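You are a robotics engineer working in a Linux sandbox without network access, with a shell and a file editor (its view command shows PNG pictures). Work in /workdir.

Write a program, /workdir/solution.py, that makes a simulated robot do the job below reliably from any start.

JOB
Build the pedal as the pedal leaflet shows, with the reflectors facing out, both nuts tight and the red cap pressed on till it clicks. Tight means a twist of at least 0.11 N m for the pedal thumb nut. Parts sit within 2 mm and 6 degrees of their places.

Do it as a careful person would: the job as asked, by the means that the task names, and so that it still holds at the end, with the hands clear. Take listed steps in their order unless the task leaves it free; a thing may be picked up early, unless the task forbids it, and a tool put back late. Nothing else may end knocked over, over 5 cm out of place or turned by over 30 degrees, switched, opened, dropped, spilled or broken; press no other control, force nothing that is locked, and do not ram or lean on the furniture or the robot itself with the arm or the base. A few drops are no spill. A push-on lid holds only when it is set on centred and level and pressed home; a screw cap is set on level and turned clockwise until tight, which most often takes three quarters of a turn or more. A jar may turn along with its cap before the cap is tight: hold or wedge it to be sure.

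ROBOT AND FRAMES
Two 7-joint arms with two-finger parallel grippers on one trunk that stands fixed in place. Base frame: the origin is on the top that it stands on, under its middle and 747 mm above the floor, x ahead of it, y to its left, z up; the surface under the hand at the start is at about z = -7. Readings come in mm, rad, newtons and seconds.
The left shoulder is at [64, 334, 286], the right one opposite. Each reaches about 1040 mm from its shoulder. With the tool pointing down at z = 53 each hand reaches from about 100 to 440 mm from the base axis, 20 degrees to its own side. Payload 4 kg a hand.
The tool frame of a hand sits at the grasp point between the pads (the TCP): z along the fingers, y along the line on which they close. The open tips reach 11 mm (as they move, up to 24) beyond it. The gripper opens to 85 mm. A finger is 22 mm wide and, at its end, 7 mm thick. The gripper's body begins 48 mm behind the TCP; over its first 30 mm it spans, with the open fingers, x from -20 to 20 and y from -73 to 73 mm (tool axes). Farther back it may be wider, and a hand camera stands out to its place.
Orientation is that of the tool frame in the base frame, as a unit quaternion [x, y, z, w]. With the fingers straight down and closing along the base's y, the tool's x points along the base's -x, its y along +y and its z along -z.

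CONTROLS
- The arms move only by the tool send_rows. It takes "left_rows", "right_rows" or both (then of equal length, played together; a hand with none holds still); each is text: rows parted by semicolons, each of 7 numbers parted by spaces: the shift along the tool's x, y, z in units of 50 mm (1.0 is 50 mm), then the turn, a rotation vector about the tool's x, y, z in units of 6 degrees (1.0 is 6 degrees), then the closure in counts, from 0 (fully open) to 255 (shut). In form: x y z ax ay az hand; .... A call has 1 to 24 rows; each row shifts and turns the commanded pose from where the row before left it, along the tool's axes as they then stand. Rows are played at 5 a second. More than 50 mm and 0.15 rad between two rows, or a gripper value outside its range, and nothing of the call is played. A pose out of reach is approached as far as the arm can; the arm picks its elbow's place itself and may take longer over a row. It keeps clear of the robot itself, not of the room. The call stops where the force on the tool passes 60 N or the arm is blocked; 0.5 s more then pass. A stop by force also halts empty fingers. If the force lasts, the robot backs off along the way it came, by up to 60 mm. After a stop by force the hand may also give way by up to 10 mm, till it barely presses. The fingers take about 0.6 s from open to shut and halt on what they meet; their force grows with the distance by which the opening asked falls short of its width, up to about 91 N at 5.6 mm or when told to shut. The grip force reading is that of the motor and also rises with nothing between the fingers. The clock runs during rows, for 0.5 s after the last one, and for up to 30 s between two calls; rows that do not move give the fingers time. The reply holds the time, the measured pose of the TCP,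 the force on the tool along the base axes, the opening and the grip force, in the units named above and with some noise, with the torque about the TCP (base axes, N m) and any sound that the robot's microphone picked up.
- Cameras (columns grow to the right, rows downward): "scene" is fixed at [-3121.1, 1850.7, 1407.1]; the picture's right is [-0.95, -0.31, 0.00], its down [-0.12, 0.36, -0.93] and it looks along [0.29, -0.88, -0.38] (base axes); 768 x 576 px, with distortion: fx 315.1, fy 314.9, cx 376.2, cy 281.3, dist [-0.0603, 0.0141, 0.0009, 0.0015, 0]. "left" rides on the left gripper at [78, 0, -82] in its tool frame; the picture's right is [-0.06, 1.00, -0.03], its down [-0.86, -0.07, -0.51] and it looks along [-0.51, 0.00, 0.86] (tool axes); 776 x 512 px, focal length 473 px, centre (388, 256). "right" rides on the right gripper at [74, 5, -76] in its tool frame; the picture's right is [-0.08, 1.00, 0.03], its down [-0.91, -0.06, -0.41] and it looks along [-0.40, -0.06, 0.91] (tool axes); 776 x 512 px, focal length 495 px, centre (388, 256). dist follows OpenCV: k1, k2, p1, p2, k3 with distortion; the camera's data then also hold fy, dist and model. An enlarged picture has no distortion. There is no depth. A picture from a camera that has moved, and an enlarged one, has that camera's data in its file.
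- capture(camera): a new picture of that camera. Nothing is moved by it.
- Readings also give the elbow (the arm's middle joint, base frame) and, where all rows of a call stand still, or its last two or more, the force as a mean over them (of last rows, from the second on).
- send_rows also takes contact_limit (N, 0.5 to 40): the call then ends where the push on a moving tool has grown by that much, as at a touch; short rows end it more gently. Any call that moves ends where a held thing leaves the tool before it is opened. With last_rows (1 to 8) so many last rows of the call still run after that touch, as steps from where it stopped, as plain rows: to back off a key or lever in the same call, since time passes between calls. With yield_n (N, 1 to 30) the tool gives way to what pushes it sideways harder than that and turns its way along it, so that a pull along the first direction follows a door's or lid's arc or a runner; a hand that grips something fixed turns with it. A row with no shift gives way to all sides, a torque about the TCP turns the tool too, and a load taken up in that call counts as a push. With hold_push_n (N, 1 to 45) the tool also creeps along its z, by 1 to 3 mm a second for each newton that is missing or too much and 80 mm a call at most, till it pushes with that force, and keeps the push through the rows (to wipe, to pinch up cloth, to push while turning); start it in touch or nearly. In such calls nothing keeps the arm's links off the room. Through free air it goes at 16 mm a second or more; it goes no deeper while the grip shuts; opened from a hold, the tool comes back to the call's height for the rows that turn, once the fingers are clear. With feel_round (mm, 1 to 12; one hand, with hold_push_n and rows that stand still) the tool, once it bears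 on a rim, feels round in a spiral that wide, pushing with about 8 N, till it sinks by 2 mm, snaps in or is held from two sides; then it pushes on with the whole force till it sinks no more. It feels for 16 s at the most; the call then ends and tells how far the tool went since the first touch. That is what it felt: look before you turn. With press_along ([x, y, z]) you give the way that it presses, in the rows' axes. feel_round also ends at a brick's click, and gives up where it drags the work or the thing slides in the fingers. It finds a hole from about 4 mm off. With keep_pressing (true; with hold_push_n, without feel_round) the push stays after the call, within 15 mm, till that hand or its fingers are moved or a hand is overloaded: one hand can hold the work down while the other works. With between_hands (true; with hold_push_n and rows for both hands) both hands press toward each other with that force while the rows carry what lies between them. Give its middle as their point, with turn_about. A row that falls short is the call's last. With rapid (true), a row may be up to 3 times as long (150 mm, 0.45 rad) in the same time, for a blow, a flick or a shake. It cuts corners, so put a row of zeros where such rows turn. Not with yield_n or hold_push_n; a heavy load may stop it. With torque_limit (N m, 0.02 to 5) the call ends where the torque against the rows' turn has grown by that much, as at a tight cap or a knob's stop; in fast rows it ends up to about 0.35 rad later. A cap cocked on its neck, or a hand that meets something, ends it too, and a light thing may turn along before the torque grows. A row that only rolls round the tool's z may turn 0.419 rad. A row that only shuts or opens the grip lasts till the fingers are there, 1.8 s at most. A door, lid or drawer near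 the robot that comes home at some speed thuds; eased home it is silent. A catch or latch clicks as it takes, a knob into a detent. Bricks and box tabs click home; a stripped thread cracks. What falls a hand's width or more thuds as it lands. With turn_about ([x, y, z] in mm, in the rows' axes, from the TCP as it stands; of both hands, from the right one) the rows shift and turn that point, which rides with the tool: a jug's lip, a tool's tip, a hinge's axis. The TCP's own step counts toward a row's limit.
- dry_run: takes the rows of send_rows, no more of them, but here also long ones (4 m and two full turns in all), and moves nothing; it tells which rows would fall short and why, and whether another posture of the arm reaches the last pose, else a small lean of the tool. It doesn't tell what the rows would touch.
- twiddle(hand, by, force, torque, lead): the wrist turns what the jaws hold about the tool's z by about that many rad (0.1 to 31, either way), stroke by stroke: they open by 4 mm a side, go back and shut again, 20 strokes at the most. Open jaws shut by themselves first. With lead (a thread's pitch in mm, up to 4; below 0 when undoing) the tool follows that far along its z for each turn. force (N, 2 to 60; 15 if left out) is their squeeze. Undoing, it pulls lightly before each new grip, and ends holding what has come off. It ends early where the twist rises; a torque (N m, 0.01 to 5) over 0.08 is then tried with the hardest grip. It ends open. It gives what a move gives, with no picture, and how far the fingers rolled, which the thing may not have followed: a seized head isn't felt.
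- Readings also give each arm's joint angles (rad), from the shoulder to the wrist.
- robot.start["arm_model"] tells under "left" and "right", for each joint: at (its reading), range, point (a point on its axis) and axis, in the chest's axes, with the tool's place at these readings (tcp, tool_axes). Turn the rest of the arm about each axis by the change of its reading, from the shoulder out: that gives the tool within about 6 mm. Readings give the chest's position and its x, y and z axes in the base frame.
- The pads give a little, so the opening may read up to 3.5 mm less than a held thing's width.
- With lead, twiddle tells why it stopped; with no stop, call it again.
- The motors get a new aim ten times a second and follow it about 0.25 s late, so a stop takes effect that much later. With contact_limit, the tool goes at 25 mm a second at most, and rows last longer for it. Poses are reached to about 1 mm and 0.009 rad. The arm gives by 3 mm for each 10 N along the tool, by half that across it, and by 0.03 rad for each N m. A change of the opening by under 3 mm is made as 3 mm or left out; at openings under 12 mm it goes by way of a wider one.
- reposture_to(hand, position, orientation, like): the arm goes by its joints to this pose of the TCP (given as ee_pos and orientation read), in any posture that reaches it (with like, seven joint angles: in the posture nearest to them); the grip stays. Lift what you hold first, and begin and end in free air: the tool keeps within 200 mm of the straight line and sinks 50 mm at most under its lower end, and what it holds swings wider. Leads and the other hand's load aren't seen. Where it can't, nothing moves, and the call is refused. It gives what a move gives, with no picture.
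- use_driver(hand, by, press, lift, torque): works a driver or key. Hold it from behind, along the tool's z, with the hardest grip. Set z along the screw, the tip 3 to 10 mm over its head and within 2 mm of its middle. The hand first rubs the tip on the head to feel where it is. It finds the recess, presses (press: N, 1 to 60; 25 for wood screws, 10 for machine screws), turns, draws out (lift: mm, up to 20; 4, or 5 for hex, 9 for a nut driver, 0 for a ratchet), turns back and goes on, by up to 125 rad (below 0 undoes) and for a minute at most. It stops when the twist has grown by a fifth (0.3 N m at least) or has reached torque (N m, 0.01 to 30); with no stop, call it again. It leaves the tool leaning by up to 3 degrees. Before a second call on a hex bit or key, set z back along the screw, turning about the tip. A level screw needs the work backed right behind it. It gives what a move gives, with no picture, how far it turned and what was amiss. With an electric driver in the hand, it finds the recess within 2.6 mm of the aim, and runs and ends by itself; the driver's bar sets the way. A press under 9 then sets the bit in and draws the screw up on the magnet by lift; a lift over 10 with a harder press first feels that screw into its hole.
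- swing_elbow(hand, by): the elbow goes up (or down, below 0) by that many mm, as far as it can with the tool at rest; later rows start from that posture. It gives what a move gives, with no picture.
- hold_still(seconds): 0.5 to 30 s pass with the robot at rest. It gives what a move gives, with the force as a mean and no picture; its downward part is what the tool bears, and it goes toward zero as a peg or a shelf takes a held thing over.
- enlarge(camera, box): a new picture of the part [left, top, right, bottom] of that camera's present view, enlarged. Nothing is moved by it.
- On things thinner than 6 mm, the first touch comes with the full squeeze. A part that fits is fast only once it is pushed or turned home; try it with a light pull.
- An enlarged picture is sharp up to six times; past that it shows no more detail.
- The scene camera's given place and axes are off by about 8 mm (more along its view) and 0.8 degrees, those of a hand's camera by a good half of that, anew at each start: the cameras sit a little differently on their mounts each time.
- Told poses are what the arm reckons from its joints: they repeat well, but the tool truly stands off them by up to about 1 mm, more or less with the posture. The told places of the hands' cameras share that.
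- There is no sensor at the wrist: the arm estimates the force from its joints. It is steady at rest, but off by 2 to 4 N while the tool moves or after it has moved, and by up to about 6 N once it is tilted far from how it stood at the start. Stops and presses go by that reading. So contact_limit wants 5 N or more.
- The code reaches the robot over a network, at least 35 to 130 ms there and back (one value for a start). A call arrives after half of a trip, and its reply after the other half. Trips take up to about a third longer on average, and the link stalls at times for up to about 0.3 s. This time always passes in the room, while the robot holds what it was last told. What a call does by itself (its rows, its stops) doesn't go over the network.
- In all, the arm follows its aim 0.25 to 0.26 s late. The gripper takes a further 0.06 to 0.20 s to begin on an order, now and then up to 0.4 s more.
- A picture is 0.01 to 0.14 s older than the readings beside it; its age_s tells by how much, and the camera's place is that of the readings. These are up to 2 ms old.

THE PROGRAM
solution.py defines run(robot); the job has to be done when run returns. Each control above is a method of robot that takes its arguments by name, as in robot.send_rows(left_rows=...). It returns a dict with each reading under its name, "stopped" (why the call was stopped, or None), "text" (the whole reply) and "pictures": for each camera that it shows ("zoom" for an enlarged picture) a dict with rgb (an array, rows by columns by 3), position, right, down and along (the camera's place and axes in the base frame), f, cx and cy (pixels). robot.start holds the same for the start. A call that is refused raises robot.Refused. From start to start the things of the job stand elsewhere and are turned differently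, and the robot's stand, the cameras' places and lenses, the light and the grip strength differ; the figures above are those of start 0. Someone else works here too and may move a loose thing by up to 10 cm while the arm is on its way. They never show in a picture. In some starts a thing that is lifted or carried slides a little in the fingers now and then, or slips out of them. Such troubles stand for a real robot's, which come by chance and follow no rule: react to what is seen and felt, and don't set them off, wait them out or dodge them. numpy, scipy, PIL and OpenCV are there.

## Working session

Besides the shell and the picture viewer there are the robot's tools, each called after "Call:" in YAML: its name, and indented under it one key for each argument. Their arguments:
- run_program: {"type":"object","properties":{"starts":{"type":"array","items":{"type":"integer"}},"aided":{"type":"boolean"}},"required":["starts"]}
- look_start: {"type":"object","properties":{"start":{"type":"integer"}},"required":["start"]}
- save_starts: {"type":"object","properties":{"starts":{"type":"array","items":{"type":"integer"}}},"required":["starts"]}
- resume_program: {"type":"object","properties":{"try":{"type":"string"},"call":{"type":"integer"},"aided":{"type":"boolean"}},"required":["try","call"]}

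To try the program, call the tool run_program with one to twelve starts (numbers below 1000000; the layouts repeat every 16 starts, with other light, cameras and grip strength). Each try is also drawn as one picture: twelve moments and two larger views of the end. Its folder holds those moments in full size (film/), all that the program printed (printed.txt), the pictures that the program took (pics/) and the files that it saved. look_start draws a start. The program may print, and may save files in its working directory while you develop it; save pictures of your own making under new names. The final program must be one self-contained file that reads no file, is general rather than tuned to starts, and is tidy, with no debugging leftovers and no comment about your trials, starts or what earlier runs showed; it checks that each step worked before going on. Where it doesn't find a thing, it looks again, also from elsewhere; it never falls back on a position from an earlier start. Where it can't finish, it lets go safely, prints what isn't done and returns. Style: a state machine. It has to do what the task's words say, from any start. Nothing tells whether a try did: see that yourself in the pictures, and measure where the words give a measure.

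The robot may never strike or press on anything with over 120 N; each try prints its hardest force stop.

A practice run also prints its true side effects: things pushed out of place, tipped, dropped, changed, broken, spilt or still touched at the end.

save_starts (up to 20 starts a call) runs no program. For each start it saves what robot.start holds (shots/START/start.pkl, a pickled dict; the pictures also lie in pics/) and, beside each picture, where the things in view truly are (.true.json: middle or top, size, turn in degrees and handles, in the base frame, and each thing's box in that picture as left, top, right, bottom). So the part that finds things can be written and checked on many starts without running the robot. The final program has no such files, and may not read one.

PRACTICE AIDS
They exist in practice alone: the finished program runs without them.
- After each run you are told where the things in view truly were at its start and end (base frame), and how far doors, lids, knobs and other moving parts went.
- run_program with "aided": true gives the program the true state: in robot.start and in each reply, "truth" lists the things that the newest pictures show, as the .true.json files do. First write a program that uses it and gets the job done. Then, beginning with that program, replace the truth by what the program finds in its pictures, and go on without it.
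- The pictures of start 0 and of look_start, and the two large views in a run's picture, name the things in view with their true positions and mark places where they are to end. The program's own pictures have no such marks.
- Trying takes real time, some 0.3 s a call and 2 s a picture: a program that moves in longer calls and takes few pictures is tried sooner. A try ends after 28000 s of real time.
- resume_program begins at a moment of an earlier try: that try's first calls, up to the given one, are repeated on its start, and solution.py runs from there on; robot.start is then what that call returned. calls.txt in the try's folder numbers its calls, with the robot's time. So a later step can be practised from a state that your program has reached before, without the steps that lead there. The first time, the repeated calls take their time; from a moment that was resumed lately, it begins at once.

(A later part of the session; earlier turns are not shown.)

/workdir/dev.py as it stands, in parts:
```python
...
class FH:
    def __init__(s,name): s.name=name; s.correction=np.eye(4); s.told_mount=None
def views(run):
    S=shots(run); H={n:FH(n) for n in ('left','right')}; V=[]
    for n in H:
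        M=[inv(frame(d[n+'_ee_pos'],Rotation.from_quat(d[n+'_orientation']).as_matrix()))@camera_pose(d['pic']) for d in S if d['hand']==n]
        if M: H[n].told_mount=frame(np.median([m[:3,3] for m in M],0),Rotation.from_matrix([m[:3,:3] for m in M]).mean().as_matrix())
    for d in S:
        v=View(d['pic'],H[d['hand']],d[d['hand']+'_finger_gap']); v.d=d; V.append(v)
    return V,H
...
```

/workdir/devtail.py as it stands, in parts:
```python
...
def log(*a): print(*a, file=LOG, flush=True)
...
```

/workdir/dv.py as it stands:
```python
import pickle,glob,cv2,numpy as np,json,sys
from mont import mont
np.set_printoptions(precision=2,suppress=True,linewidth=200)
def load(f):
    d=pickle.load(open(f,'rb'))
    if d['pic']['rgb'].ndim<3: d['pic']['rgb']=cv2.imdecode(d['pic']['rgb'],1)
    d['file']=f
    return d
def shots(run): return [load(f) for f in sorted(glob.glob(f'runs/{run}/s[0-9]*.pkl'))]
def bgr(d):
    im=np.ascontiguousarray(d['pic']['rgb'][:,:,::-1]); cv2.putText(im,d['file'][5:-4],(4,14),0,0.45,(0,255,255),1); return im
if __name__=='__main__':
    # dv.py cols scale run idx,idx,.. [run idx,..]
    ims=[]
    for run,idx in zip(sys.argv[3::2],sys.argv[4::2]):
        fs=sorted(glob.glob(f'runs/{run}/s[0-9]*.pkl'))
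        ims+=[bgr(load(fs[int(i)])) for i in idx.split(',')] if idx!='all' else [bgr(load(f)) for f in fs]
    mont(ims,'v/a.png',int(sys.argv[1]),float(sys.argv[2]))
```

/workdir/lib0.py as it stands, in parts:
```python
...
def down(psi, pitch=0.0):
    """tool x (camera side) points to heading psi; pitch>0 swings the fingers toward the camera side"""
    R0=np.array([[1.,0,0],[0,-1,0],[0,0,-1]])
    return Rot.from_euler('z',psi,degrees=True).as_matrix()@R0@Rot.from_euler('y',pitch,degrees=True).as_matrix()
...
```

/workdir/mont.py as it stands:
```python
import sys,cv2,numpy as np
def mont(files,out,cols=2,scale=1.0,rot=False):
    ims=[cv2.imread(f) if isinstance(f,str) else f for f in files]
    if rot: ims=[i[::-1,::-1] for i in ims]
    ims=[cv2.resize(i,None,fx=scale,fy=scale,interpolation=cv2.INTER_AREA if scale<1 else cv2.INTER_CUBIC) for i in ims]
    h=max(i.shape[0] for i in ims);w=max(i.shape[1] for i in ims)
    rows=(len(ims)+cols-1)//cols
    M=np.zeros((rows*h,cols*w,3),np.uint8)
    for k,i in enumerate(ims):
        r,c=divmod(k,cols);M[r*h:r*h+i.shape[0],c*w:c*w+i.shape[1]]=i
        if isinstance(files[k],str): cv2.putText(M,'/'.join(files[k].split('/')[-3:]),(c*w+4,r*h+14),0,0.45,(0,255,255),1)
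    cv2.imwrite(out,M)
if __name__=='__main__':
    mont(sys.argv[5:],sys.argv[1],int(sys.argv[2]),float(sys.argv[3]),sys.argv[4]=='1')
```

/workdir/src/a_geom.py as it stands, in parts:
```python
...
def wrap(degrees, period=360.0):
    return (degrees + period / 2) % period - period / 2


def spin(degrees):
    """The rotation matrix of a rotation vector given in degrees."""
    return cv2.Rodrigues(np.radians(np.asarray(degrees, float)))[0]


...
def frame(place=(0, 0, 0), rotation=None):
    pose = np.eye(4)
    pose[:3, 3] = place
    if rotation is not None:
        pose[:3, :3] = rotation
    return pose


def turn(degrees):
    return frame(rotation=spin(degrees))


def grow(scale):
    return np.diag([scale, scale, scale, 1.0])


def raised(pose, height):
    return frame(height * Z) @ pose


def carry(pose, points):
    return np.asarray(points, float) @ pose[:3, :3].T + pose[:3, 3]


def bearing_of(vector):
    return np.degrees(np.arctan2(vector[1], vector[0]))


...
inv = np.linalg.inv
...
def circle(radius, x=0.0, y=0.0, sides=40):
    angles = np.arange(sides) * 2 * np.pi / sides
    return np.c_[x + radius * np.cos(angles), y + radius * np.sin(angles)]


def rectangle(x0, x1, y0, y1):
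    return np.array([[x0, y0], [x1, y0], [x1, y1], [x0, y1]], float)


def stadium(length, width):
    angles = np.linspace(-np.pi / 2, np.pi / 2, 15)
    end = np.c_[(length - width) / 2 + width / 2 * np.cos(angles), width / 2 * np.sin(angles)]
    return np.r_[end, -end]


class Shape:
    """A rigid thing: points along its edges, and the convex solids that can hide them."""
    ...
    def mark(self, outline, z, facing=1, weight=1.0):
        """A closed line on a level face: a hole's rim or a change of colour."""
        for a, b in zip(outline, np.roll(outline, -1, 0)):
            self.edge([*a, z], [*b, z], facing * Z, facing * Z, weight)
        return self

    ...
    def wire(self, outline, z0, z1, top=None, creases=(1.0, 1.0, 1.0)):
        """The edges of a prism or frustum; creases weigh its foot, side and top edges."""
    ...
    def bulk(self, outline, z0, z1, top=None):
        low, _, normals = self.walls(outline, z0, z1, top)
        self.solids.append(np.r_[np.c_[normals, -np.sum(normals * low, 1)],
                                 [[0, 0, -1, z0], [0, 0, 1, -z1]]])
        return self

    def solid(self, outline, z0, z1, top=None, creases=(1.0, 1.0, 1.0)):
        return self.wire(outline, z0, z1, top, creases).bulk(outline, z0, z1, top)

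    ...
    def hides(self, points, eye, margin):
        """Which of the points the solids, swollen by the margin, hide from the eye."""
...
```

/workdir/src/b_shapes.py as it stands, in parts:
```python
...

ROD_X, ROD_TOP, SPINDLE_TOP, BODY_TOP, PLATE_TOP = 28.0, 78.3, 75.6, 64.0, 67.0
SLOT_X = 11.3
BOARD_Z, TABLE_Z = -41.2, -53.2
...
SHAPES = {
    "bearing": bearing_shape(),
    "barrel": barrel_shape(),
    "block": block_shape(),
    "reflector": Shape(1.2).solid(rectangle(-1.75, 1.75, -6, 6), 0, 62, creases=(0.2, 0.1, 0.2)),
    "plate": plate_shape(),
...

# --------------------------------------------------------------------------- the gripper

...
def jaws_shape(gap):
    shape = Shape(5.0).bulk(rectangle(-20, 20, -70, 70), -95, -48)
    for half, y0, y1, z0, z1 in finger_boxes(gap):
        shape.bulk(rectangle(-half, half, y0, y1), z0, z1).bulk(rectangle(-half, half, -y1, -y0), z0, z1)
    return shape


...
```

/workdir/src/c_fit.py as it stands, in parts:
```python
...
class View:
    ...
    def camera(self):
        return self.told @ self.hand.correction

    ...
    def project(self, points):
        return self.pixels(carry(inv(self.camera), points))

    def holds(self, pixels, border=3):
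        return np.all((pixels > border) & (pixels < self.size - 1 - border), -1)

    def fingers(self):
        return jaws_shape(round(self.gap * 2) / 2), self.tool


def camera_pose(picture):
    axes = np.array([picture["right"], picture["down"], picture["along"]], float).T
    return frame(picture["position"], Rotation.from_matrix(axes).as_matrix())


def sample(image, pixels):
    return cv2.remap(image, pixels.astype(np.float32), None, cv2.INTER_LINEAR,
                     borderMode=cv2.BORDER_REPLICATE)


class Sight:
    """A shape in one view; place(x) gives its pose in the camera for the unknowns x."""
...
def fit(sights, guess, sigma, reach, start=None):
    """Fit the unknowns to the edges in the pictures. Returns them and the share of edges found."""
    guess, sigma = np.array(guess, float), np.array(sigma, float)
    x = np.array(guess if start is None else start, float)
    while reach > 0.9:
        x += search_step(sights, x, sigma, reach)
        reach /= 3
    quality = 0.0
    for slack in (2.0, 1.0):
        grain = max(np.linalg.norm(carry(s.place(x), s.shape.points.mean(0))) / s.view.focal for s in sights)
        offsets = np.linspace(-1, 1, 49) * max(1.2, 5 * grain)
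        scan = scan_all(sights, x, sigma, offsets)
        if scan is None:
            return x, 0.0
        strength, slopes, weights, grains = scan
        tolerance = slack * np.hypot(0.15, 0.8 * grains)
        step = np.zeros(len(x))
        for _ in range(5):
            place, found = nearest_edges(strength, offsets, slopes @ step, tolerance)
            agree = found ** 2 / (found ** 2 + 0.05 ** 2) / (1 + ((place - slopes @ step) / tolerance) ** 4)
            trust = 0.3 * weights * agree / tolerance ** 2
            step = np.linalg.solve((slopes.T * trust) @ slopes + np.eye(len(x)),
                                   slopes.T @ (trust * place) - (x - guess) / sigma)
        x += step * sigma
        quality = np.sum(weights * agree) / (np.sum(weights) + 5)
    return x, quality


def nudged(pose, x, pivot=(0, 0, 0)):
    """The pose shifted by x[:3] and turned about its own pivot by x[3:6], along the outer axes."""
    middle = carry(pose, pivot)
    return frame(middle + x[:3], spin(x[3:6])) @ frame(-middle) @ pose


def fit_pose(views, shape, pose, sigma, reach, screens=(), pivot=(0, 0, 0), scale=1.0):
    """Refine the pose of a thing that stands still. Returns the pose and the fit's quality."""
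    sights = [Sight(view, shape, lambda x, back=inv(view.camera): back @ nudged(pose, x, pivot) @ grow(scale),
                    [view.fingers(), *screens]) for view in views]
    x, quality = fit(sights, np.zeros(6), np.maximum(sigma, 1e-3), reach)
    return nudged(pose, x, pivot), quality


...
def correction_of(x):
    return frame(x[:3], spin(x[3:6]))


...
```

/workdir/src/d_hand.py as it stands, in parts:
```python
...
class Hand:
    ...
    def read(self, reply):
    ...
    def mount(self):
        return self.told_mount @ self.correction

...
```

View /workdir/v/a.png

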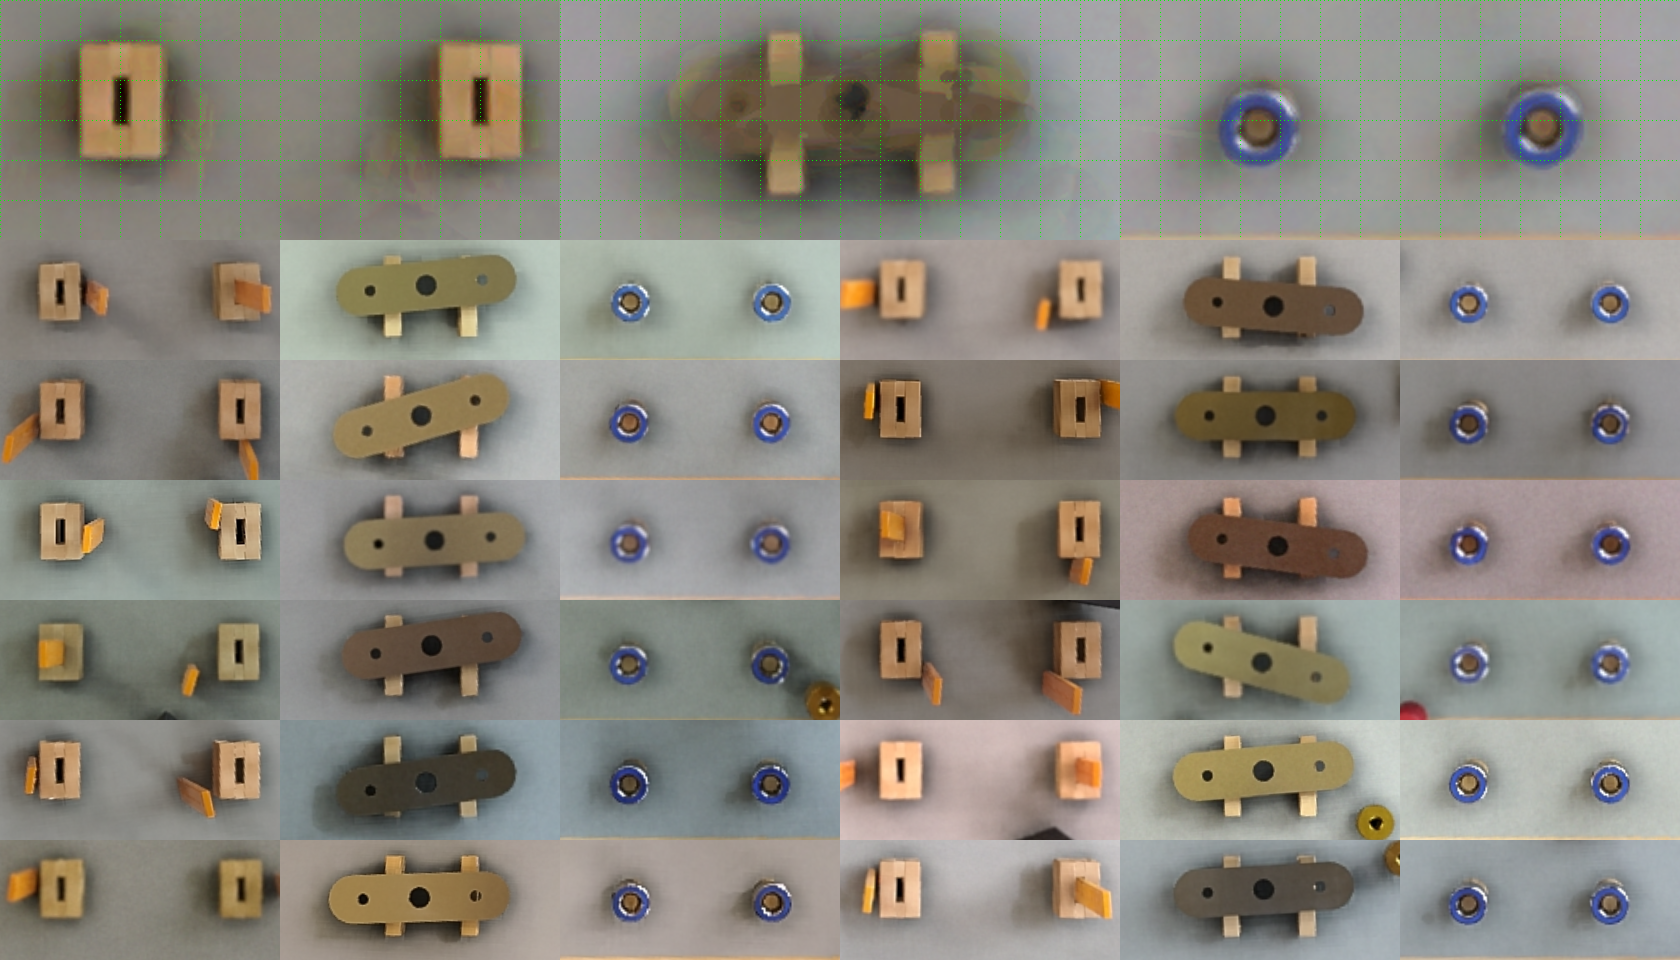

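```bash
cd /workdir && cat > t2.py <<'EOF'
exec(open('dev.py').read())
CAL=pickle.load(open('CAL.pkl','rb'))
KN={'pedal bearing':'bearing','pedal barrel':'barrel','rubber tread block':'block','pedal reflector':'reflector','pedal end plate':'plate','pedal thumb nut':'nut','dust cap':'cap'}
D={}; rng=np.random.default_rng(0)
for r,(C,J,s,T) in CAL.items():
    V,H=views(r)
    for n in H: H[n].correction=C[n]
    B=J@grow(s)
    def get(v,P):
        sh,po=v.fingers(); ok=v.holds(v.project(P))&~sh.hides(carry(inv(po),P),carry(inv(po),v.camera[:3,3]),2)
        return sample(v.rgb,v.project(P)[None])[0][ok].astype(float)
    bp=carry(B,np.c_[rng.uniform(-350,350,300),rng.uniform(-45,155,300),np.full(300,BOARD_Z)])
    for n,h in H.items():
        W=[v for v in V if v.hand is h]; ws=[np.median(c,0) for c in (get(v,bp) for v in W) if len(c)>20]; white=np.median(ws,0)
        if r in('004_start4','005_start11'): print(r,n,*ws)
        for v in W:
            def add(k,P): D.setdefault(k,[]).append(np.log(get(v,P)/white+.06))
            add('board',bp[:20]); add('table',carry(B,np.c_[rng.uniform(-350,350,20),rng.choice([-70,185],20),np.full(20,TABLE_Z)]))
            add('wood',carry(B,[[x+dx,80+dy,BOARD_Z+16] for x in(-280,-190) for dx in(-6,6) for dy in(-8,8)])); add('jig',carry(B,[[x,30,-21.6] for x in(-50,-20,20,50)]))
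            for t in T:
                k=KN.get(t['name'])
                if not k or t['tilt']>5: continue
                c=np.array([*t['centre'][:2],t['foot_top_z'][1]]); ring=lambda r:c+np.c_[circle(r*s,sides=8),np.zeros(8)]
                add(k,{'bearing':ring(7.4),'barrel':ring(11),'block':ring(7),'reflector':c-np.outer(np.arange(2,42,5),Z),'plate':ring(9),'nut':ring(6.3),'cap':ring(4)}[k])
cols={'board':(160,160,160),'table':(255,200,100),'jig':(120,90,0),'plate':(0,160,0),'wood':(150,100,200),'bearing':(255,0,0),'block':(0,0,0),'nut':(0,200,200),'reflector':(0,100,255),'cap':(0,0,255)}
im=np.full((800,1600,3),255,np.uint8); im[::100]=im[:,::100]=220
for k,c in cols.items():
    L=np.concatenate(D[k]); u,v,w=L[:,0]-L[:,1],L[:,1]-L[:,2],L.max(1)
    print(k,*[np.percentile(a,[2,10,50,90,98]) for a in (u,v,w)])
    for a,b,e in list(zip(u,v,w))[::max(1,len(u)//1200)]:
        cv2.circle(im,(int(300+a*200),int(500-b*200)),1,c,-1); cv2.circle(im,(int(1100+(a+b)*150),int(300-e*200)),1,c,-1)
cv2.imwrite('v/a.png',im)
EOF
python3 t2.py
```

```text
004_start4 left [136. 127. 118.] [133.  123.5 113. ] [122. 114. 105.] [131. 122. 113.] [126. 117. 107.] [128. 120. 110.]
004_start4 right [137. 133. 131.] [132. 130. 127.] [140. 137. 133.] [125.  122.  117.5] [125. 123. 119.] [133. 131. 129.]
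005_start11 left [120. 118. 107.] [134. 131. 121.] [133. 130. 120.] [137. 135. 125.] [136. 133. 123.] [140. 137. 126.]
005_start11 right [154. 142. 135.] [156. 145. 137.] [163. 151. 142.] [151. 141. 132.] [164. 153. 145.] [163. 151. 144.]
board [-0.29 -0.03 -0.    0.04  0.23] [-0.36 -0.04 -0.01  0.03  0.36] [-0.95 -0.24  0.07  0.19  0.29]
table [-0.48 -0.39 -0.25 -0.13  0.02] [-0.42 -0.37 -0.27 -0.14 -0.05] [-0.93 -0.43 -0.11  0.1   0.19]
jig [-0.38 -0.34 -0.28 -0.22 -0.15] [-0.45 -0.39 -0.32 -0.26 -0.22] [-0.49 -0.39 -0.21 -0.04  0.05]
plate [-0.01  0.02  0.12  0.2   0.25] [-0.11 -0.07  0.19  0.43  0.61] [-0.49 -0.35 -0.01  0.31  0.54]
wood [0.14 0.17 0.22 0.33 0.48] [0.17 0.22 0.32 0.54 1.7 ] [0.02 0.13 0.28 0.4  0.53]
bearing [-0.34 -0.26 -0.13 -0.02  0.02] [-0.77 -0.68 -0.53 -0.31 -0.17] [-0.26 -0.14  0.04  0.21  0.39]
block [-0.03  0.01  0.04  0.07  0.08] [-0.13 -0.09 -0.05 -0.01  0.02] [-1.45 -1.14 -1.   -0.82 -0.6 ]
nut [0.11 0.18 0.31 0.44 0.55] [0.44 0.66 1.02 1.52 2.02] [-0.37 -0.25  0.    0.32  0.48]
reflector [0.26 0.33 0.43 0.58 0.66] [0.37 0.59 1.11 2.11 2.74] [-0.06  0.07  0.37  0.54  0.63]
cap [0.62 0.88 1.25 1.55 1.77] [-0.46 -0.17  0.08  0.55  1.02] [-0.    0.1   0.25  0.37  0.48]
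```

View /workdir/v/a.png

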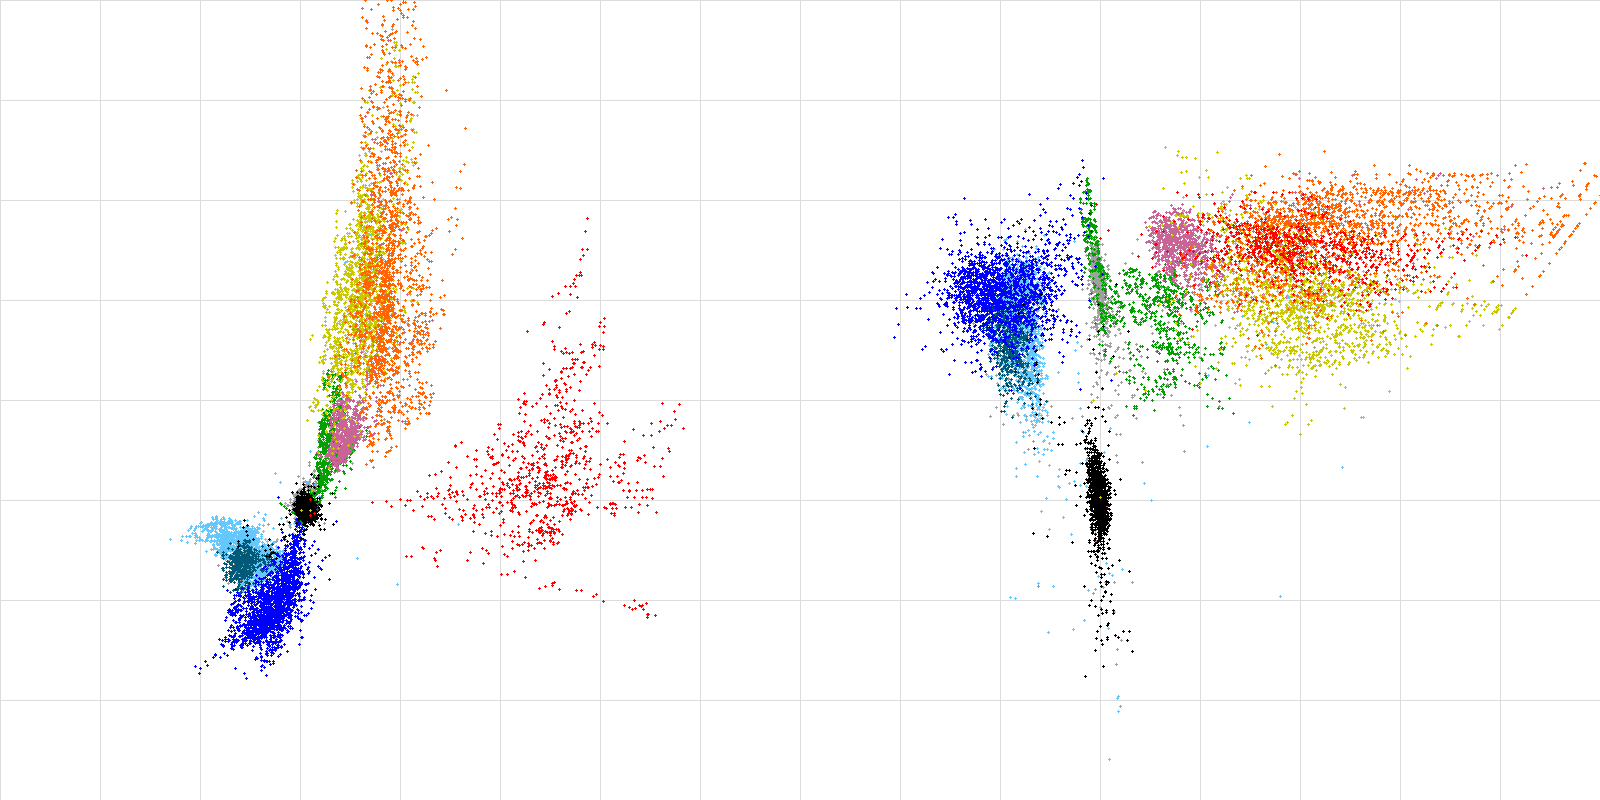

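```bash
cd /workdir && cat > t3.py <<'EOF'
exec(open('dev.py').read())
V,H=views('010_start3'); h=H['left']; h.correction=correction_of(np.array([-4.22,0.57,1.93,-0.1,-0.53,-0.1])); s=.9945
F=lambda x,y,z,a: frame([x,y,z],spin([0,0,a]))
def ring(views,c,r,sr=.3):
    sh=Shape(1).mark(circle(1,sides=60),0)
    S=[Sight(v,sh,lambda x,v=v:inv(v.camera)@frame(x[:3])@grow(x[3]*s),[v.fingers()]) for v in views]
    return fit(S,[*c,r],[.5,.5,.5,sr],1)
for r,z in ((8.65,22.6),(3.65,22.6),(2.75,21.8)): print('nut',*ring(V[45:47],[307.9,-233.8,z],r,.1))
for r,z in ((8.26,23.3),(6.46,23.3),(8.9,23.3),(5.7,23.3),(5.1,22.7),(9.5,22.7)): print('bearing',*ring(V[4:6],[209.9,-178.8,z],r,.08))
for r,z in ((12.45,71.8),(11.8,72.4),(10.3,72.4),(9.7,71.8),(7.5,66)): print('barrel',*ring(V[9:11],[207.2,-316.8,z],r,.1))
for kind,P,idx,ih in (('bearing',F(210,-178.5,17,-84),[4,5],6),('barrel',F(207,-317,9,-30),[9,10],11),('bearing',F(217,-248,17,-84),[14,15],16),('block',F(294,-152,9,-177),[19,20],21),('reflector',F(253,174,9,97),[31,32],33),('plate',F(352,-229,21,-68),[40,41],42),('nut',F(308,-234,9,-84),[45,46],47)):
    for ii in (idx,idx[:1],idx[1:]):
        Q,q=fit_pose([V[i] for i in ii],SHAPES[kind],P,[2,2,2,0,0,3 if kind in('block','reflector','plate') else 0],3,scale=s); print(kind,ii,Q[:3,3],'%.2f'%q,end=' | ')
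    print()
EOF
python3 t3.py
```

```text
nut [ 307.67 -234.03   22.99    8.69] 0.5999528083950079
nut [ 307.6  -233.78   22.67    3.67] 0.6206095900679802
nut [ 308.05 -234.32   22.08    2.79] 0.6898093857015392
bearing [ 209.96 -179.01   24.18    8.3 ] 0.6221310551015262
bearing [ 210.   -178.94   24.      6.44] 0.6328854040169942
bearing [ 209.73 -178.41   22.98    8.73] 0.6379331734942341
bearing [ 209.98 -178.28   24.04    5.79] 0.594170127719713
bearing [ 210.   -178.98   23.49    5.08] 0.7213391595146316
bearing [ 209.99 -178.74   22.43    9.53] 0.582296832867926
barrel [ 206.71 -317.27   72.2    12.47] 0.8349840024964508
barrel [ 206.65 -317.14   72.82   11.96] 0.9075464460010978
barrel [ 206.63 -317.12   72.7    10.32] 0.8392820119795207
barrel [ 206.62 -317.17   72.12    9.73] 0.8842295826171391
barrel [ 206.71 -317.19   65.95    7.43] 0.8169651936124566
bearing [4, 5] [ 209.99 -179.28   18.49] 0.61 | bearing [4] [ 210.04 -179.15   18.11] 0.86 | bearing [5] [ 209.59 -178.79   17.66] 0.80 | 
barrel [9, 10] [ 206.95 -317.34    9.2 ] 0.62 | barrel [9] [ 206.86 -317.28    8.77] 0.62 | barrel [10] [ 206.87 -317.3     9.09] 0.60 | 
bearing [14, 15] [ 217.02 -248.54   18.34] 0.68 | bearing [14] [ 217.13 -248.41   17.9 ] 0.85 | bearing [15] [ 216.79 -248.02   17.5 ] 0.80 | 
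block [19, 20] [ 293.87 -152.6     8.84] 0.69 | block [19] [ 293.96 -152.57    9.09] 0.74 | block [20] [ 295.29 -152.54   10.81] 0.61 | 
reflector [31, 32] [252.94 173.61   8.78] 0.62 | reflector [31] [253.02 173.99   7.5 ] 0.82 | reflector [32] [252.68 174.46   7.5 ] 0.80 | 
plate [40, 41] [ 352.4  -230.26   22.05] 0.48 | plate [40] [ 352.35 -229.9    20.55] 0.79 | plate [41] [ 351.67 -229.28   20.81] 0.73 | 
nut [45, 46] [ 307.92 -234.25    8.55] 0.41 | nut [45] [ 308.05 -234.29    8.61] 0.47 | nut [46] [ 307.68 -233.71    8.51] 0.33 | 
```

```bash
cd /workdir && mkdir -p old && cp -r src old/src1 && python3 - <<'EOF'
s=open('src/b_shapes.py').read()
head=s[:s.index('ROD_X, ROD_TOP')]
tail=s[s.index('# --------------------------------------------------------------------------- the gripper'):]
mid='''ROD_X, SLOT_X = 28.0, 11.3
ROD_TOP, SPINDLE_TOP, BODY_TOP, PLATE_TOP = 78.3, 75.6, 64.0, 67.0
JIG_RISE, FOOT_HEIGHT, BOARD_THICKNESS = 41.2, 19.6, 12.0
BOARD_OUTLINE = rectangle(-360, 360, -110, 110)
FOOT_OUTLINE = rectangle(-64.7, 64.7, -44.7, 44.7)

# The wooden pegs, rests and holders that are fixed to the board, as outline and height.
FIXTURES = ([(circle(8, x, -75), 8.0) for x in (160, 230)]
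            + [(rectangle(x - 4, x + 4, 40, 80), 12.0) for x in (211, 249)]
            + [(rectangle(x - 10, x + 10, 10.5, 39.5), 16.0) for x in (-280, -190)])


def bearing_shape():
    shape = Shape(1.5).solid(circle(9.5), 0.5, 6.0, creases=(0.2, 0, 0.2))
    for radius in (8.28, 6.46):
        shape.mark(circle(radius), 6.5, 1, 2.0).mark(circle(radius), 0, -1, 2.0)
    return shape


def barrel_shape():
    shape = Shape(2.5).solid(circle(12.45), 0.6, 63.4, creases=(0.7, 0, 0.7))
    for radius, weight in ((11.9, 0.3), (10.3, 0.6)):
        shape.mark(circle(radius), 64, 1, weight).mark(circle(radius), 0, -1, weight)
    return shape


def block_shape():
    half = np.array([(-11, -10), (15.2, -10), (15.2, -4.6), (13.45, -4.6), (13.45, -6.4), (9.15, -6.4)])
    shape = Shape(1.5).wire(np.r_[half, half[::-1] * [1, -1]], 0, 64, creases=(0.4, 0.2, 0.4))
    shape.bulk(rectangle(-11, 9.15, -10, 10), 0, 64)
    for y0, y1, lip0, lip1 in ((-10, -6.4, -10, -4.6), (6.4, 10, 4.6, 10)):
        shape.bulk(rectangle(0, 15.2, y0, y1), 0, 64).bulk(rectangle(13.45, 15.2, lip0, lip1), 0, 64)
    hole = rectangle(-2.85, 2.85, -2.85, 2.85)
    return shape.mark(hole, 64).mark(hole, 0, -1)


def reflector_shape():
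    return Shape(1.2).solid(rectangle(-1.75, 1.75, -5.95, 5.95), 0.1, 61.9, creases=(0.2, 0.1, 0.2))


def plate_shape():
    shape = Shape(2.0).solid(stadium(90, 24), 0, 3, creases=(0.5, 0, 0.5))
    for hole in (circle(5.25, sides=20), circle(2.8, -ROD_X, sides=16), circle(2.8, ROD_X, sides=16)):
        shape.mark(hole, 3).mark(hole, 0, -1)
    return shape


def nut_shape():
    shape = Shape(1.5).solid(circle(6.3), 0, 3.6, creases=(0.5, 0, None))
    shape.solid(circle(9.2), 3.5, 13.4, creases=(0.4, 0, 0)).mark(circle(8.68), 14, 1, 0.8)
    return shape.mark(circle(3.67, sides=24), 14).mark(circle(3.2, sides=24), 0, -1)


def cap_shape():
    shape = Shape(1.5).solid(circle(9), 0, 12, creases=(0.4, 0, 0))
    shape.solid(circle(9), 12, 14, circle(7.6), creases=(None, 0, 0.4))
    return shape.mark(circle(5.1, sides=24), 0, -1)


def jig_shape():
    shape = Shape(3.0).solid(stadium(90, 24), -3, 0, creases=(0, 0, 1))
    shape.solid(circle(4.87), 0, 73.8, creases=(0, 0, 0))
    shape.solid(circle(4.87, sides=24), 73.8, SPINDLE_TOP, circle(3.7, sides=24), creases=(None, 0, 0.5))
    for x in (-ROD_X, ROD_X):
        shape.solid(rectangle(x - 2.5, x + 2.5, -2.5, 2.5), 0, 63.6, creases=(0, 0.3, 0.3))
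        shape.solid(circle(2.5, x, sides=20), 63.5, 76.6, creases=(None, 0, 0))
        shape.solid(circle(2.5, x, sides=12), 76.6, ROD_TOP, circle(1.5, x, sides=12), creases=(None, 0, 1))
    shape.spacing = 6.0
    return shape.solid(FOOT_OUTLINE, -JIG_RISE, FOOT_HEIGHT - JIG_RISE, creases=(0, 0, 0.4))


AMBER, RED, BLACK, BLUE = range(4)


class Kind:
    """A sort of thing: its shape, its colour with points that show it, and the ways it can lie.

    A way to lie is a turn from upright, with the period of its look about the vertical (0: round).
    A reversible thing is the same upside down."""

    def __init__(self, name, shape, ways, colour=None, core=(), reversible=True):
        self.name, self.shape, self.colour, self.reversible = name, shape, colour, reversible
        self.ways = [(turn(tip), period) for tip, period in ways]
        self.period = ways[0][1]
        self.core = np.reshape(core, (-1, 3))
        self.low, self.high = shape.points.min(0), shape.points.max(0)
        self.size = self.high - self.low
        self.middle = (self.low + self.high) / 2 * Z
        self.tall = self.size[2] > 40


def layers_of(outline, heights):
    return [(x, y, z) for x, y in outline for z in heights]


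UPRIGHT, OVER, ON_BACK, ON_FRONT, ON_SIDE = 0 * X, 180 * X, -90 * Y, 90 * Y, 90 * X
EITHER_WAY_UP = [(UPRIGHT, 0), (OVER, 0), (ON_SIDE, 360)]
BEARING = Kind("bearing", bearing_shape(), [(UPRIGHT, 0), (ON_SIDE, 180)], BLUE,
               layers_of(circle(7.4, sides=12), [6.5]))
BARREL = Kind("barrel", barrel_shape(), [(UPRIGHT, 0), (ON_SIDE, 180)])
BLOCK = Kind("tread block", block_shape(), [(UPRIGHT, 360), (ON_BACK, 180), (ON_FRONT, 180), (ON_SIDE, 360)],
             BLACK, layers_of(rectangle(-8, 12, -7.5, 7.5), [4, 22, 42, 60, 62]))
REFLECTOR = Kind("reflector", reflector_shape(), [(UPRIGHT, 180), (ON_BACK, 180), (ON_SIDE, 180)], AMBER,
                 layers_of([(0, -4), (0, 4)], [4, 14, 24, 34, 43, 52, 59]))
PLATE = Kind("end plate", plate_shape(), [(UPRIGHT, 180)])
NUT = Kind("thumb nut", nut_shape(), EITHER_WAY_UP, AMBER, layers_of(circle(6.3, sides=10), [10]), False)
CAP = Kind("red cap", cap_shape(), EITHER_WAY_UP, RED, layers_of(circle(6.3, sides=10), [7]), False)
JIG = Kind("jig", jig_shape(), [(UPRIGHT, 180)], BLUE,
           layers_of([(x, y) for x in (-55, -20, 20, 55) for y in (-34, 34)], [FOOT_HEIGHT - JIG_RISE]), False)
BOARD = Shape(14.0).solid(BOARD_OUTLINE, -BOARD_THICKNESS, 0, creases=(0, 0, 0))

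'''
open('src/b_shapes.py','w').write(head+mid+tail)
s=open('src/c_fit.py').read()
s=s.replace("""    quality = 0.0
    for slack""","""    quality, doubt = 0.0, 0.15 if len({sight.view for sight in sights}) == 1 else 0.35
    for slack""").replace("np.hypot(0.15, 0.8 * grains)","np.hypot(doubt, 0.8 * grains)")
s=s.replace("""    def fingers(self):
        return jaws_shape(round(self.gap * 2) / 2), self.tool
""","""    def fingers(self):
        return jaws_shape(round(self.gap * 2) / 2), self.tool

    def shows(self, points):
        \"\"\"Which points of the base frame lie in the picture and clear of the fingers.\"\"\"
        jaws, tool = self.fingers()
        hidden = jaws.hides(carry(inv(tool), points), self.hand.mount[:3, 3], 1.0)
        return self.holds(self.project(points)) & ~hidden
""")
open('src/c_fit.py','w').write(s)
s=open('dev.py').read()
s=s.replace("s.told_mount=None\n","s.told_mount=None; s.white=np.full(3,130.)\n    mount=property(lambda s:s.told_mount@s.correction)\n")
open('dev.py','w').write(s)
EOF
cat > src/e_find.py <<'EOF'


# --------------------------------------------------------------------------- finding things

WORK_AREA = np.array([[-40.0, -680.0], [560.0, 680.0]])


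def ramp(value, low, high):
    return np.clip((value - low) / (high - low), 0, 1)


def colours_of(rgb, white):
    """How amber, red, black and blue each pixel is; white is the board's colour in that camera."""
    red, green, blue = np.moveaxis(np.log(rgb / np.float32(white) + 0.06), -1, 0)
    warmth = red - blue
    is_red = ramp(red - green - 0.2 * (green - blue), 0.5, 0.75)
    is_black = ramp(np.maximum(red, blue), -0.45, -0.75) * ramp(np.abs(warmth), 0.35, 0.15)
    return np.stack([ramp(warmth, 0.6, 0.95) * (1 - is_red), is_red, is_black, ramp(warmth, -0.1, -0.35)], -1)


def edges_of(rgb):
    """Edges as vectors of up to unit length that point along twice the angle of their normals."""
    tone = np.log(rgb + np.float32(40))
    tone = 2 * tone - tone.mean(2, keepdims=True)
    dx, dy = (cv2.Sobel(tone, -1, *order, scale=0.25) for order in ((1, 0), (0, 1)))
    xx, yy, xy = (np.einsum("ijk,ijk->ij", a, b) / 3 for a, b in ((dx, dx), (dy, dy), (dx, dy)))
    return np.stack([xx - yy, 2 * xy], -1) / (xx + yy + 0.15 ** 2)[..., None]


def level_grid(low, high, cell, z):
    xs, ys = np.meshgrid(*(np.arange(a, b, cell) for a, b in zip(low, high)))
    return np.stack([xs, ys, np.full_like(xs, z)], -1)


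class Stack:
    """Views laid over each other on level planes, seen from above. Only what lies in a plane is sharp there."""

    def __init__(self, views, area, cell, floor):
        self.cell, self.floor = cell, floor
        self.places = level_grid(*area, cell, floor)
        self.sheets = [sheet for sheet in (self.flatten(view, area) for view in views) if sheet]
        self.layers = {}

    def flatten(self, view, area):
        """A view's colours, edges and coverage on the floor plane, with its corner and its eye."""
        coarse = level_grid(area[0] - 90, area[1] + 90, 4 * self.cell, self.floor)
        shown = view.shows(coarse.reshape(-1, 3)).reshape(coarse.shape[:2]).astype(np.uint8)
        left, top, width, height = cv2.boundingRect(shown)
        if min(width, height) < 3:
            return None
        corner = coarse[top, left, :2] - 1.5 * self.cell
        fine = level_grid(corner, corner + (4 * np.array([width, height]) - 0.5) * self.cell, self.cell, self.floor)
        eye = view.camera[:3, 3]
        blur = 0.35 * self.cell * view.focal / (eye[2] - self.floor)
        rgb = sample(cv2.GaussianBlur(view.rgb, (0, 0), blur), view.project(fine))
        cover = np.kron(cv2.erode(shown, None)[top:top + height, left:left + width], np.ones((4, 4), np.float32))
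        features = np.dstack([colours_of(rgb, view.hand.white), edges_of(rgb), np.ones_like(cover)])
        return features * cover[..., None], corner, eye

    def layer(self, z):
        """The mean colours and edges of the views on the plane nearest to that height, and their count."""
        index = round((z - self.floor) / 3)
        if index not in self.layers:
            total = np.zeros((*self.places.shape[:2], 7), np.float32)
            for features, corner, eye in self.sheets:
                spread = (eye[2] - self.floor) / (eye[2] - self.floor - 3 * index)
                shift = (eye[:2] + spread * (self.places[0, 0, :2] - eye[:2]) - corner) / self.cell
                total += cv2.warpAffine(features, np.c_[spread * np.eye(2), shift], total.shape[1::-1],
                                        flags=cv2.INTER_LINEAR | cv2.WARP_INVERSE_MAP)
            total[..., :6] /= total[..., 6:] + 0.3
            self.layers[index] = np.ascontiguousarray(np.moveaxis(total, 2, 0)).reshape(7, -1)
        return self.layers[index]

    def gather(self, cells, point, channel):
        """One channel at the cells, each shifted by the point's x and y, on the point's plane."""
        shift = round(point[1] / self.cell) * self.places.shape[1] + round(point[0] / self.cell)
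        return self.layer(point[2])[channel].take(cells + shift, mode="clip")

    def score(self, cells, pattern, pose):
        """How much each cell looks like the pattern, which the pose turns and lifts."""
        total = np.zeros(len(cells), np.float32)
        angles = 2 * (pattern.normals + np.radians(bearing_of(pose[:3, 0])))
        for point, angle, weight in zip(carry(pose, pattern.edges), angles, pattern.weights):
            total += float(weight * np.cos(angle)) * self.gather(cells, point, 4)
            total += float(weight * np.sin(angle)) * self.gather(cells, point, 5)
        for point, weight in zip(carry(pose, pattern.spots), pattern.spot_weights):
            total += float(weight) * self.gather(cells, point, pattern.colour)
        return total


class Pattern:
    """What a thing that lies in a certain way looks like from above: edges, and colour within but not around."""

    def __init__(self, kind, way, period, scale):
        shape = kind.shape
        lying = way @ frame(-kind.middle)
        lying = raised(lying, -carry(lying, shape.points)[:, 2].min())
        self.pose = frame(scale * lying[:3, 3], lying[:3, :3])
        self.colour = kind.colour
        points, tangents = scale * carry(lying, shape.points), shape.tangents @ lying[:3, :3].T
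        eye = carry(inv(lying), 5000 * Z)
        weights = shape.weights(eye) * ~shape.hides(shape.points, eye, -0.05) * (np.abs(tangents[:, 2]) < 0.7)
        chosen = np.flatnonzero(weights)
        chosen = chosen[::1 + len(chosen) // 56]
        self.edges, self.weights = points[chosen], weights[chosen] / weights[chosen].sum()
        self.normals = np.arctan2(tangents[chosen, 0], -tangents[chosen, 1])
        self.core = scale * carry(lying, kind.core)
        self.spots, self.spot_weights = self.core, np.full(len(self.core), 0.5 / max(len(self.core), 1))
        if kind.colour in (AMBER, RED, BLACK):
            rays = np.c_[circle(1, sides=12), np.zeros(12)]
            extremes = points[np.argmax(points @ (rays + 1e-3 * Z).T, 0)]
            self.spots = np.r_[self.core, extremes + 4 * rays]
            self.spot_weights = np.r_[self.spot_weights, np.full(12, -0.5 / 12)]
        self.radius = np.linalg.norm(points[:, :2], axis=1).max()
        self.period = period

    def yaws(self, cell):
        count = int(np.ceil(np.radians(self.period) * max(self.radius, 12) / (2 * cell)))
        return np.linspace(0, self.period, max(count, 1), endpoint=False)

    def worth_trying(self, stack, level):
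        """The cells near which there is enough of the colour, or enough of edges."""
        size = stack.places.shape[:2]
        if self.colour in (AMBER, RED, BLACK):
            colour = stack.layer(level + self.core[:, 2].mean())[self.colour].reshape(size)
            return cv2.dilate(colour, np.ones((5, 5))).ravel() > 0.3
        edges = np.hypot(*stack.layer(level + np.median(self.edges[:, 2]))[4:6]).reshape(size)
        window = int(2 * (min(self.radius, 20) + 3) / stack.cell)
        return cv2.blur(edges, (window, window)).ravel() > 0.035


def proposals(stack, kind, scale, supports, count):
    """The likeliest poses of things of a kind, best first. A support is a height and the cells that it covers."""
    found = []
    for way, period in kind.ways:
        pattern = Pattern(kind, way, period, scale)
        for level, covered in supports:
            cells = np.flatnonzero(covered & pattern.worth_trying(stack, level))
            poses = [frame(level * Z, spin(yaw * Z)) for yaw in pattern.yaws(stack.cell)]
            if len(cells) == 0:
                continue
            scores = np.array([stack.score(cells, pattern, pose) for pose in poses])
            best, places = scores.max(0), stack.places.reshape(-1, 3)[cells] * [1, 1, 0]
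            for _ in range(count):
                i = best.argmax()
                if best[i] > 0.1:
                    found.append((best[i], frame(places[i]) @ poses[scores[:, i].argmax()] @ pattern.pose))
                best[np.linalg.norm(places - places[i], axis=1) < 14] = 0
    return sorted(found, key=lambda entry: -entry[0])[:count]


def find_board(views):
    """The pose of the middle of the grey board's top, its y pointing away from the robot, and the kit's scale."""
    stack = Stack(views, WORK_AREA, 5.0, 5.0)
    layer = stack.layer(5.0).reshape(7, *stack.places.shape[:2])
    grey = (1 - 2.3 * layer[BLUE]) * np.minimum(layer[6], 1)
    around = level_grid([-400.0, -400.0], [401, 401], 5.0, 0.0)
    tries = []
    for yaw in np.arange(-135.0, -45.0, 1.5):
        beyond = np.max(np.abs(around @ spin(yaw * Z))[..., :2] - 0.96 * BOARD_OUTLINE[2], -1)
        scores = cv2.filter2D(grey, -1, -np.sign(beyond) * (np.abs(beyond) < 30), borderType=cv2.BORDER_CONSTANT)
        tries.append((scores.max(), frame(stack.places.reshape(-1, 3)[scores.argmax()], spin(yaw * Z))))
    pose = max(tries, key=lambda entry: entry[0])[1]
    sights = [Sight(view, BOARD, lambda x, back=inv(view.camera): back @ nudged(pose, x) @ grow(x[6]),
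                    [view.fingers()]) for view in views]
    sigma = [5, 8, 8, 1e-3, 1e-3, 1, 0.03]
    x, quality = max((fit(sights, [0, 0, z, 0, 0, 0, scale], sigma, 14) for z in (-6, 6) for scale in (0.94, 0.99)),
                     key=lambda result: result[1])
    return nudged(pose, x), x[6], quality
EOF
cat > t1.py <<'EOF'
exec(open('dev.py').read())
CAL=pickle.load(open('CAL.pkl','rb'))
for r,(C,J,s,T) in CAL.items():
    V,H=views(r); t=time.time()
    for n in H: H[n].correction=C[n]@correction_of(np.random.normal(size=6)*[.3,.3,.3,.12,.12,.12])
    B,sc,q=find_board(V); B0=J@frame(np.array([0,55,-41.2])*s)
    t1=time.time()
    for h in H.values():
        P=carry(B@grow(sc),level_grid([-340.,-90.],[341,91],20,0).reshape(-1,3))
        h.white=np.median(np.concatenate([sample(v.rgb,v.project(P)[None])[0][v.shows(P)] for v in V if v.hand is h]),0)
    st=Stack(V,WORK_AREA,3.0,B[2,3]); cov=np.all(np.abs(carry(inv(B),st.places.reshape(-1,3))[:,:2])<[360,110],1)
    pr=proposals(st,JIG,sc,[(B[2,3],cov)],3)
    print(r,(inv(B0)@B)[:3,3],'%.2f %.4f q%.2f t%.1f %.1f'%(bearing_of((inv(B0)@B)[:3,0]),sc-s,q,t1-t,time.time()-t1),'jig',(inv(J)@pr[0][1])[:3,3],'%.1f'%wrap(bearing_of((inv(J)@pr[0][1])[:3,0]),180),np.array([p[0] for p in pr]))
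EOF
python3 t1.py
```

```text
003_start1 [-0.36 -0.14 -1.66] 0.14 0.0014 q0.67 t0.8 0.4 jig [-0.65  1.59 -1.6 ] -0.5 [0.88 0.59 0.59]
004_start2 [-0.52  0.74  1.1 ] -0.33 -0.0036 q0.56 t0.9 0.5 jig [-1.21 -0.62  0.95] 0.3 [0.85 0.6  0.58]
004_start3 [-0.7  -0.33 -0.29] -0.08 0.0008 q0.84 t0.9 0.4 jig [-0.86 -1.06 -0.26] -1.7 [0.86 0.65 0.6 ]
004_start4 [ 0.18 -0.03  0.92] 0.05 -0.0019 q0.83 t0.9 0.5 jig [1.48 1.06 0.84] -1.9 [0.85 0.64 0.61]
004_start5 [ 0.42 -0.11  0.08] 0.08 0.0005 q0.85 t0.9 0.5 jig [1.1  0.72 0.1 ] -3.7 [0.85 0.62 0.6 ]
004_start6 [-0.96  0.04 -1.14] 0.07 0.0019 q0.70 t0.9 0.4 jig [-0.88 -1.01 -1.06] -0.1 [0.89 0.65 0.58]
004_start7 [-0.74 -1.23 -0.78] -0.05 0.0026 q0.70 t0.9 0.4 jig [-0.15  0.48 -0.67] 0.7 [0.84 0.62 0.6 ]
004_start8 [ 0.57 -0.24 -0.34] -0.11 0.0021 q0.76 t0.9 0.4 jig [-0.14  0.39 -0.25] 0.0 [0.84 0.61 0.61]
005_start9 [ 0.19 -0.49  0.18] 0.05 -0.0005 q0.85 t0.9 0.4 jig [ 0.93 -0.63  0.16] 0.5 [0.86 0.61 0.58]
005_start10 [ 1.35  0.02 -0.24] -0.04 0.0010 q0.85 t0.9 0.4 jig [ 0.55  1.9  -0.2 ] 0.2 [0.85 0.62 0.59]
005_start11 [1.94 0.47 1.49] 0.15 -0.0053 q0.64 t0.9 0.4 jig [ 0.51 -0.11  1.27] -0.7 [0.79 0.59 0.57]
005_start12 [-0.01  0.51  0.65] 0.03 -0.0039 q0.78 t0.9 0.4 jig [0.42 0.36 0.49] -2.0 [0.81 0.58 0.53]
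005_start13 [1.28 0.5  0.11] 0.42 0.0002 q0.53 t1.0 0.5 jig [ 0.91 -0.35  0.12] -2.7 [0.78 0.56 0.55]
005_start14 [-0.76  0.85  0.97] -0.05 -0.0016 q0.81 t0.9 0.4 jig [-0.92  2.16  0.9 ] -2.4 [0.84 0.62 0.61]
005_start15 [-0.06  0.49 -0.01] 0.18 -0.0024 q0.71 t0.9 0.5 jig [ 0.58  0.66 -0.11] -3.5 [0.78 0.62 0.54]
003_start16 [0.82 0.08 1.26] -0.07 -0.0023 q0.69 t0.8 0.4 jig [-1.7   0.31  1.16] 1.4 [0.84 0.61 0.61]
003_start17 [-0.62 -0.28 -0.77] 0.06 0.0015 q0.73 t0.8 0.4 jig [-1.01  1.46 -0.7 ] -0.5 [0.85 0.62 0.6 ]
005_start32 [-0.31  0.74 -0.24] 0.13 0.0004 q0.82 t1.0 0.4 jig [-1.95  0.67 -0.23] 1.5 [0.85 0.61 0.59]
005_start33 [ 0.05  0.75 -0.85] 0.02 0.0016 q0.82 t1.0 0.5 jig [-0.94  2.19 -0.79] -0.5 [0.84 0.63 0.6 ]
```

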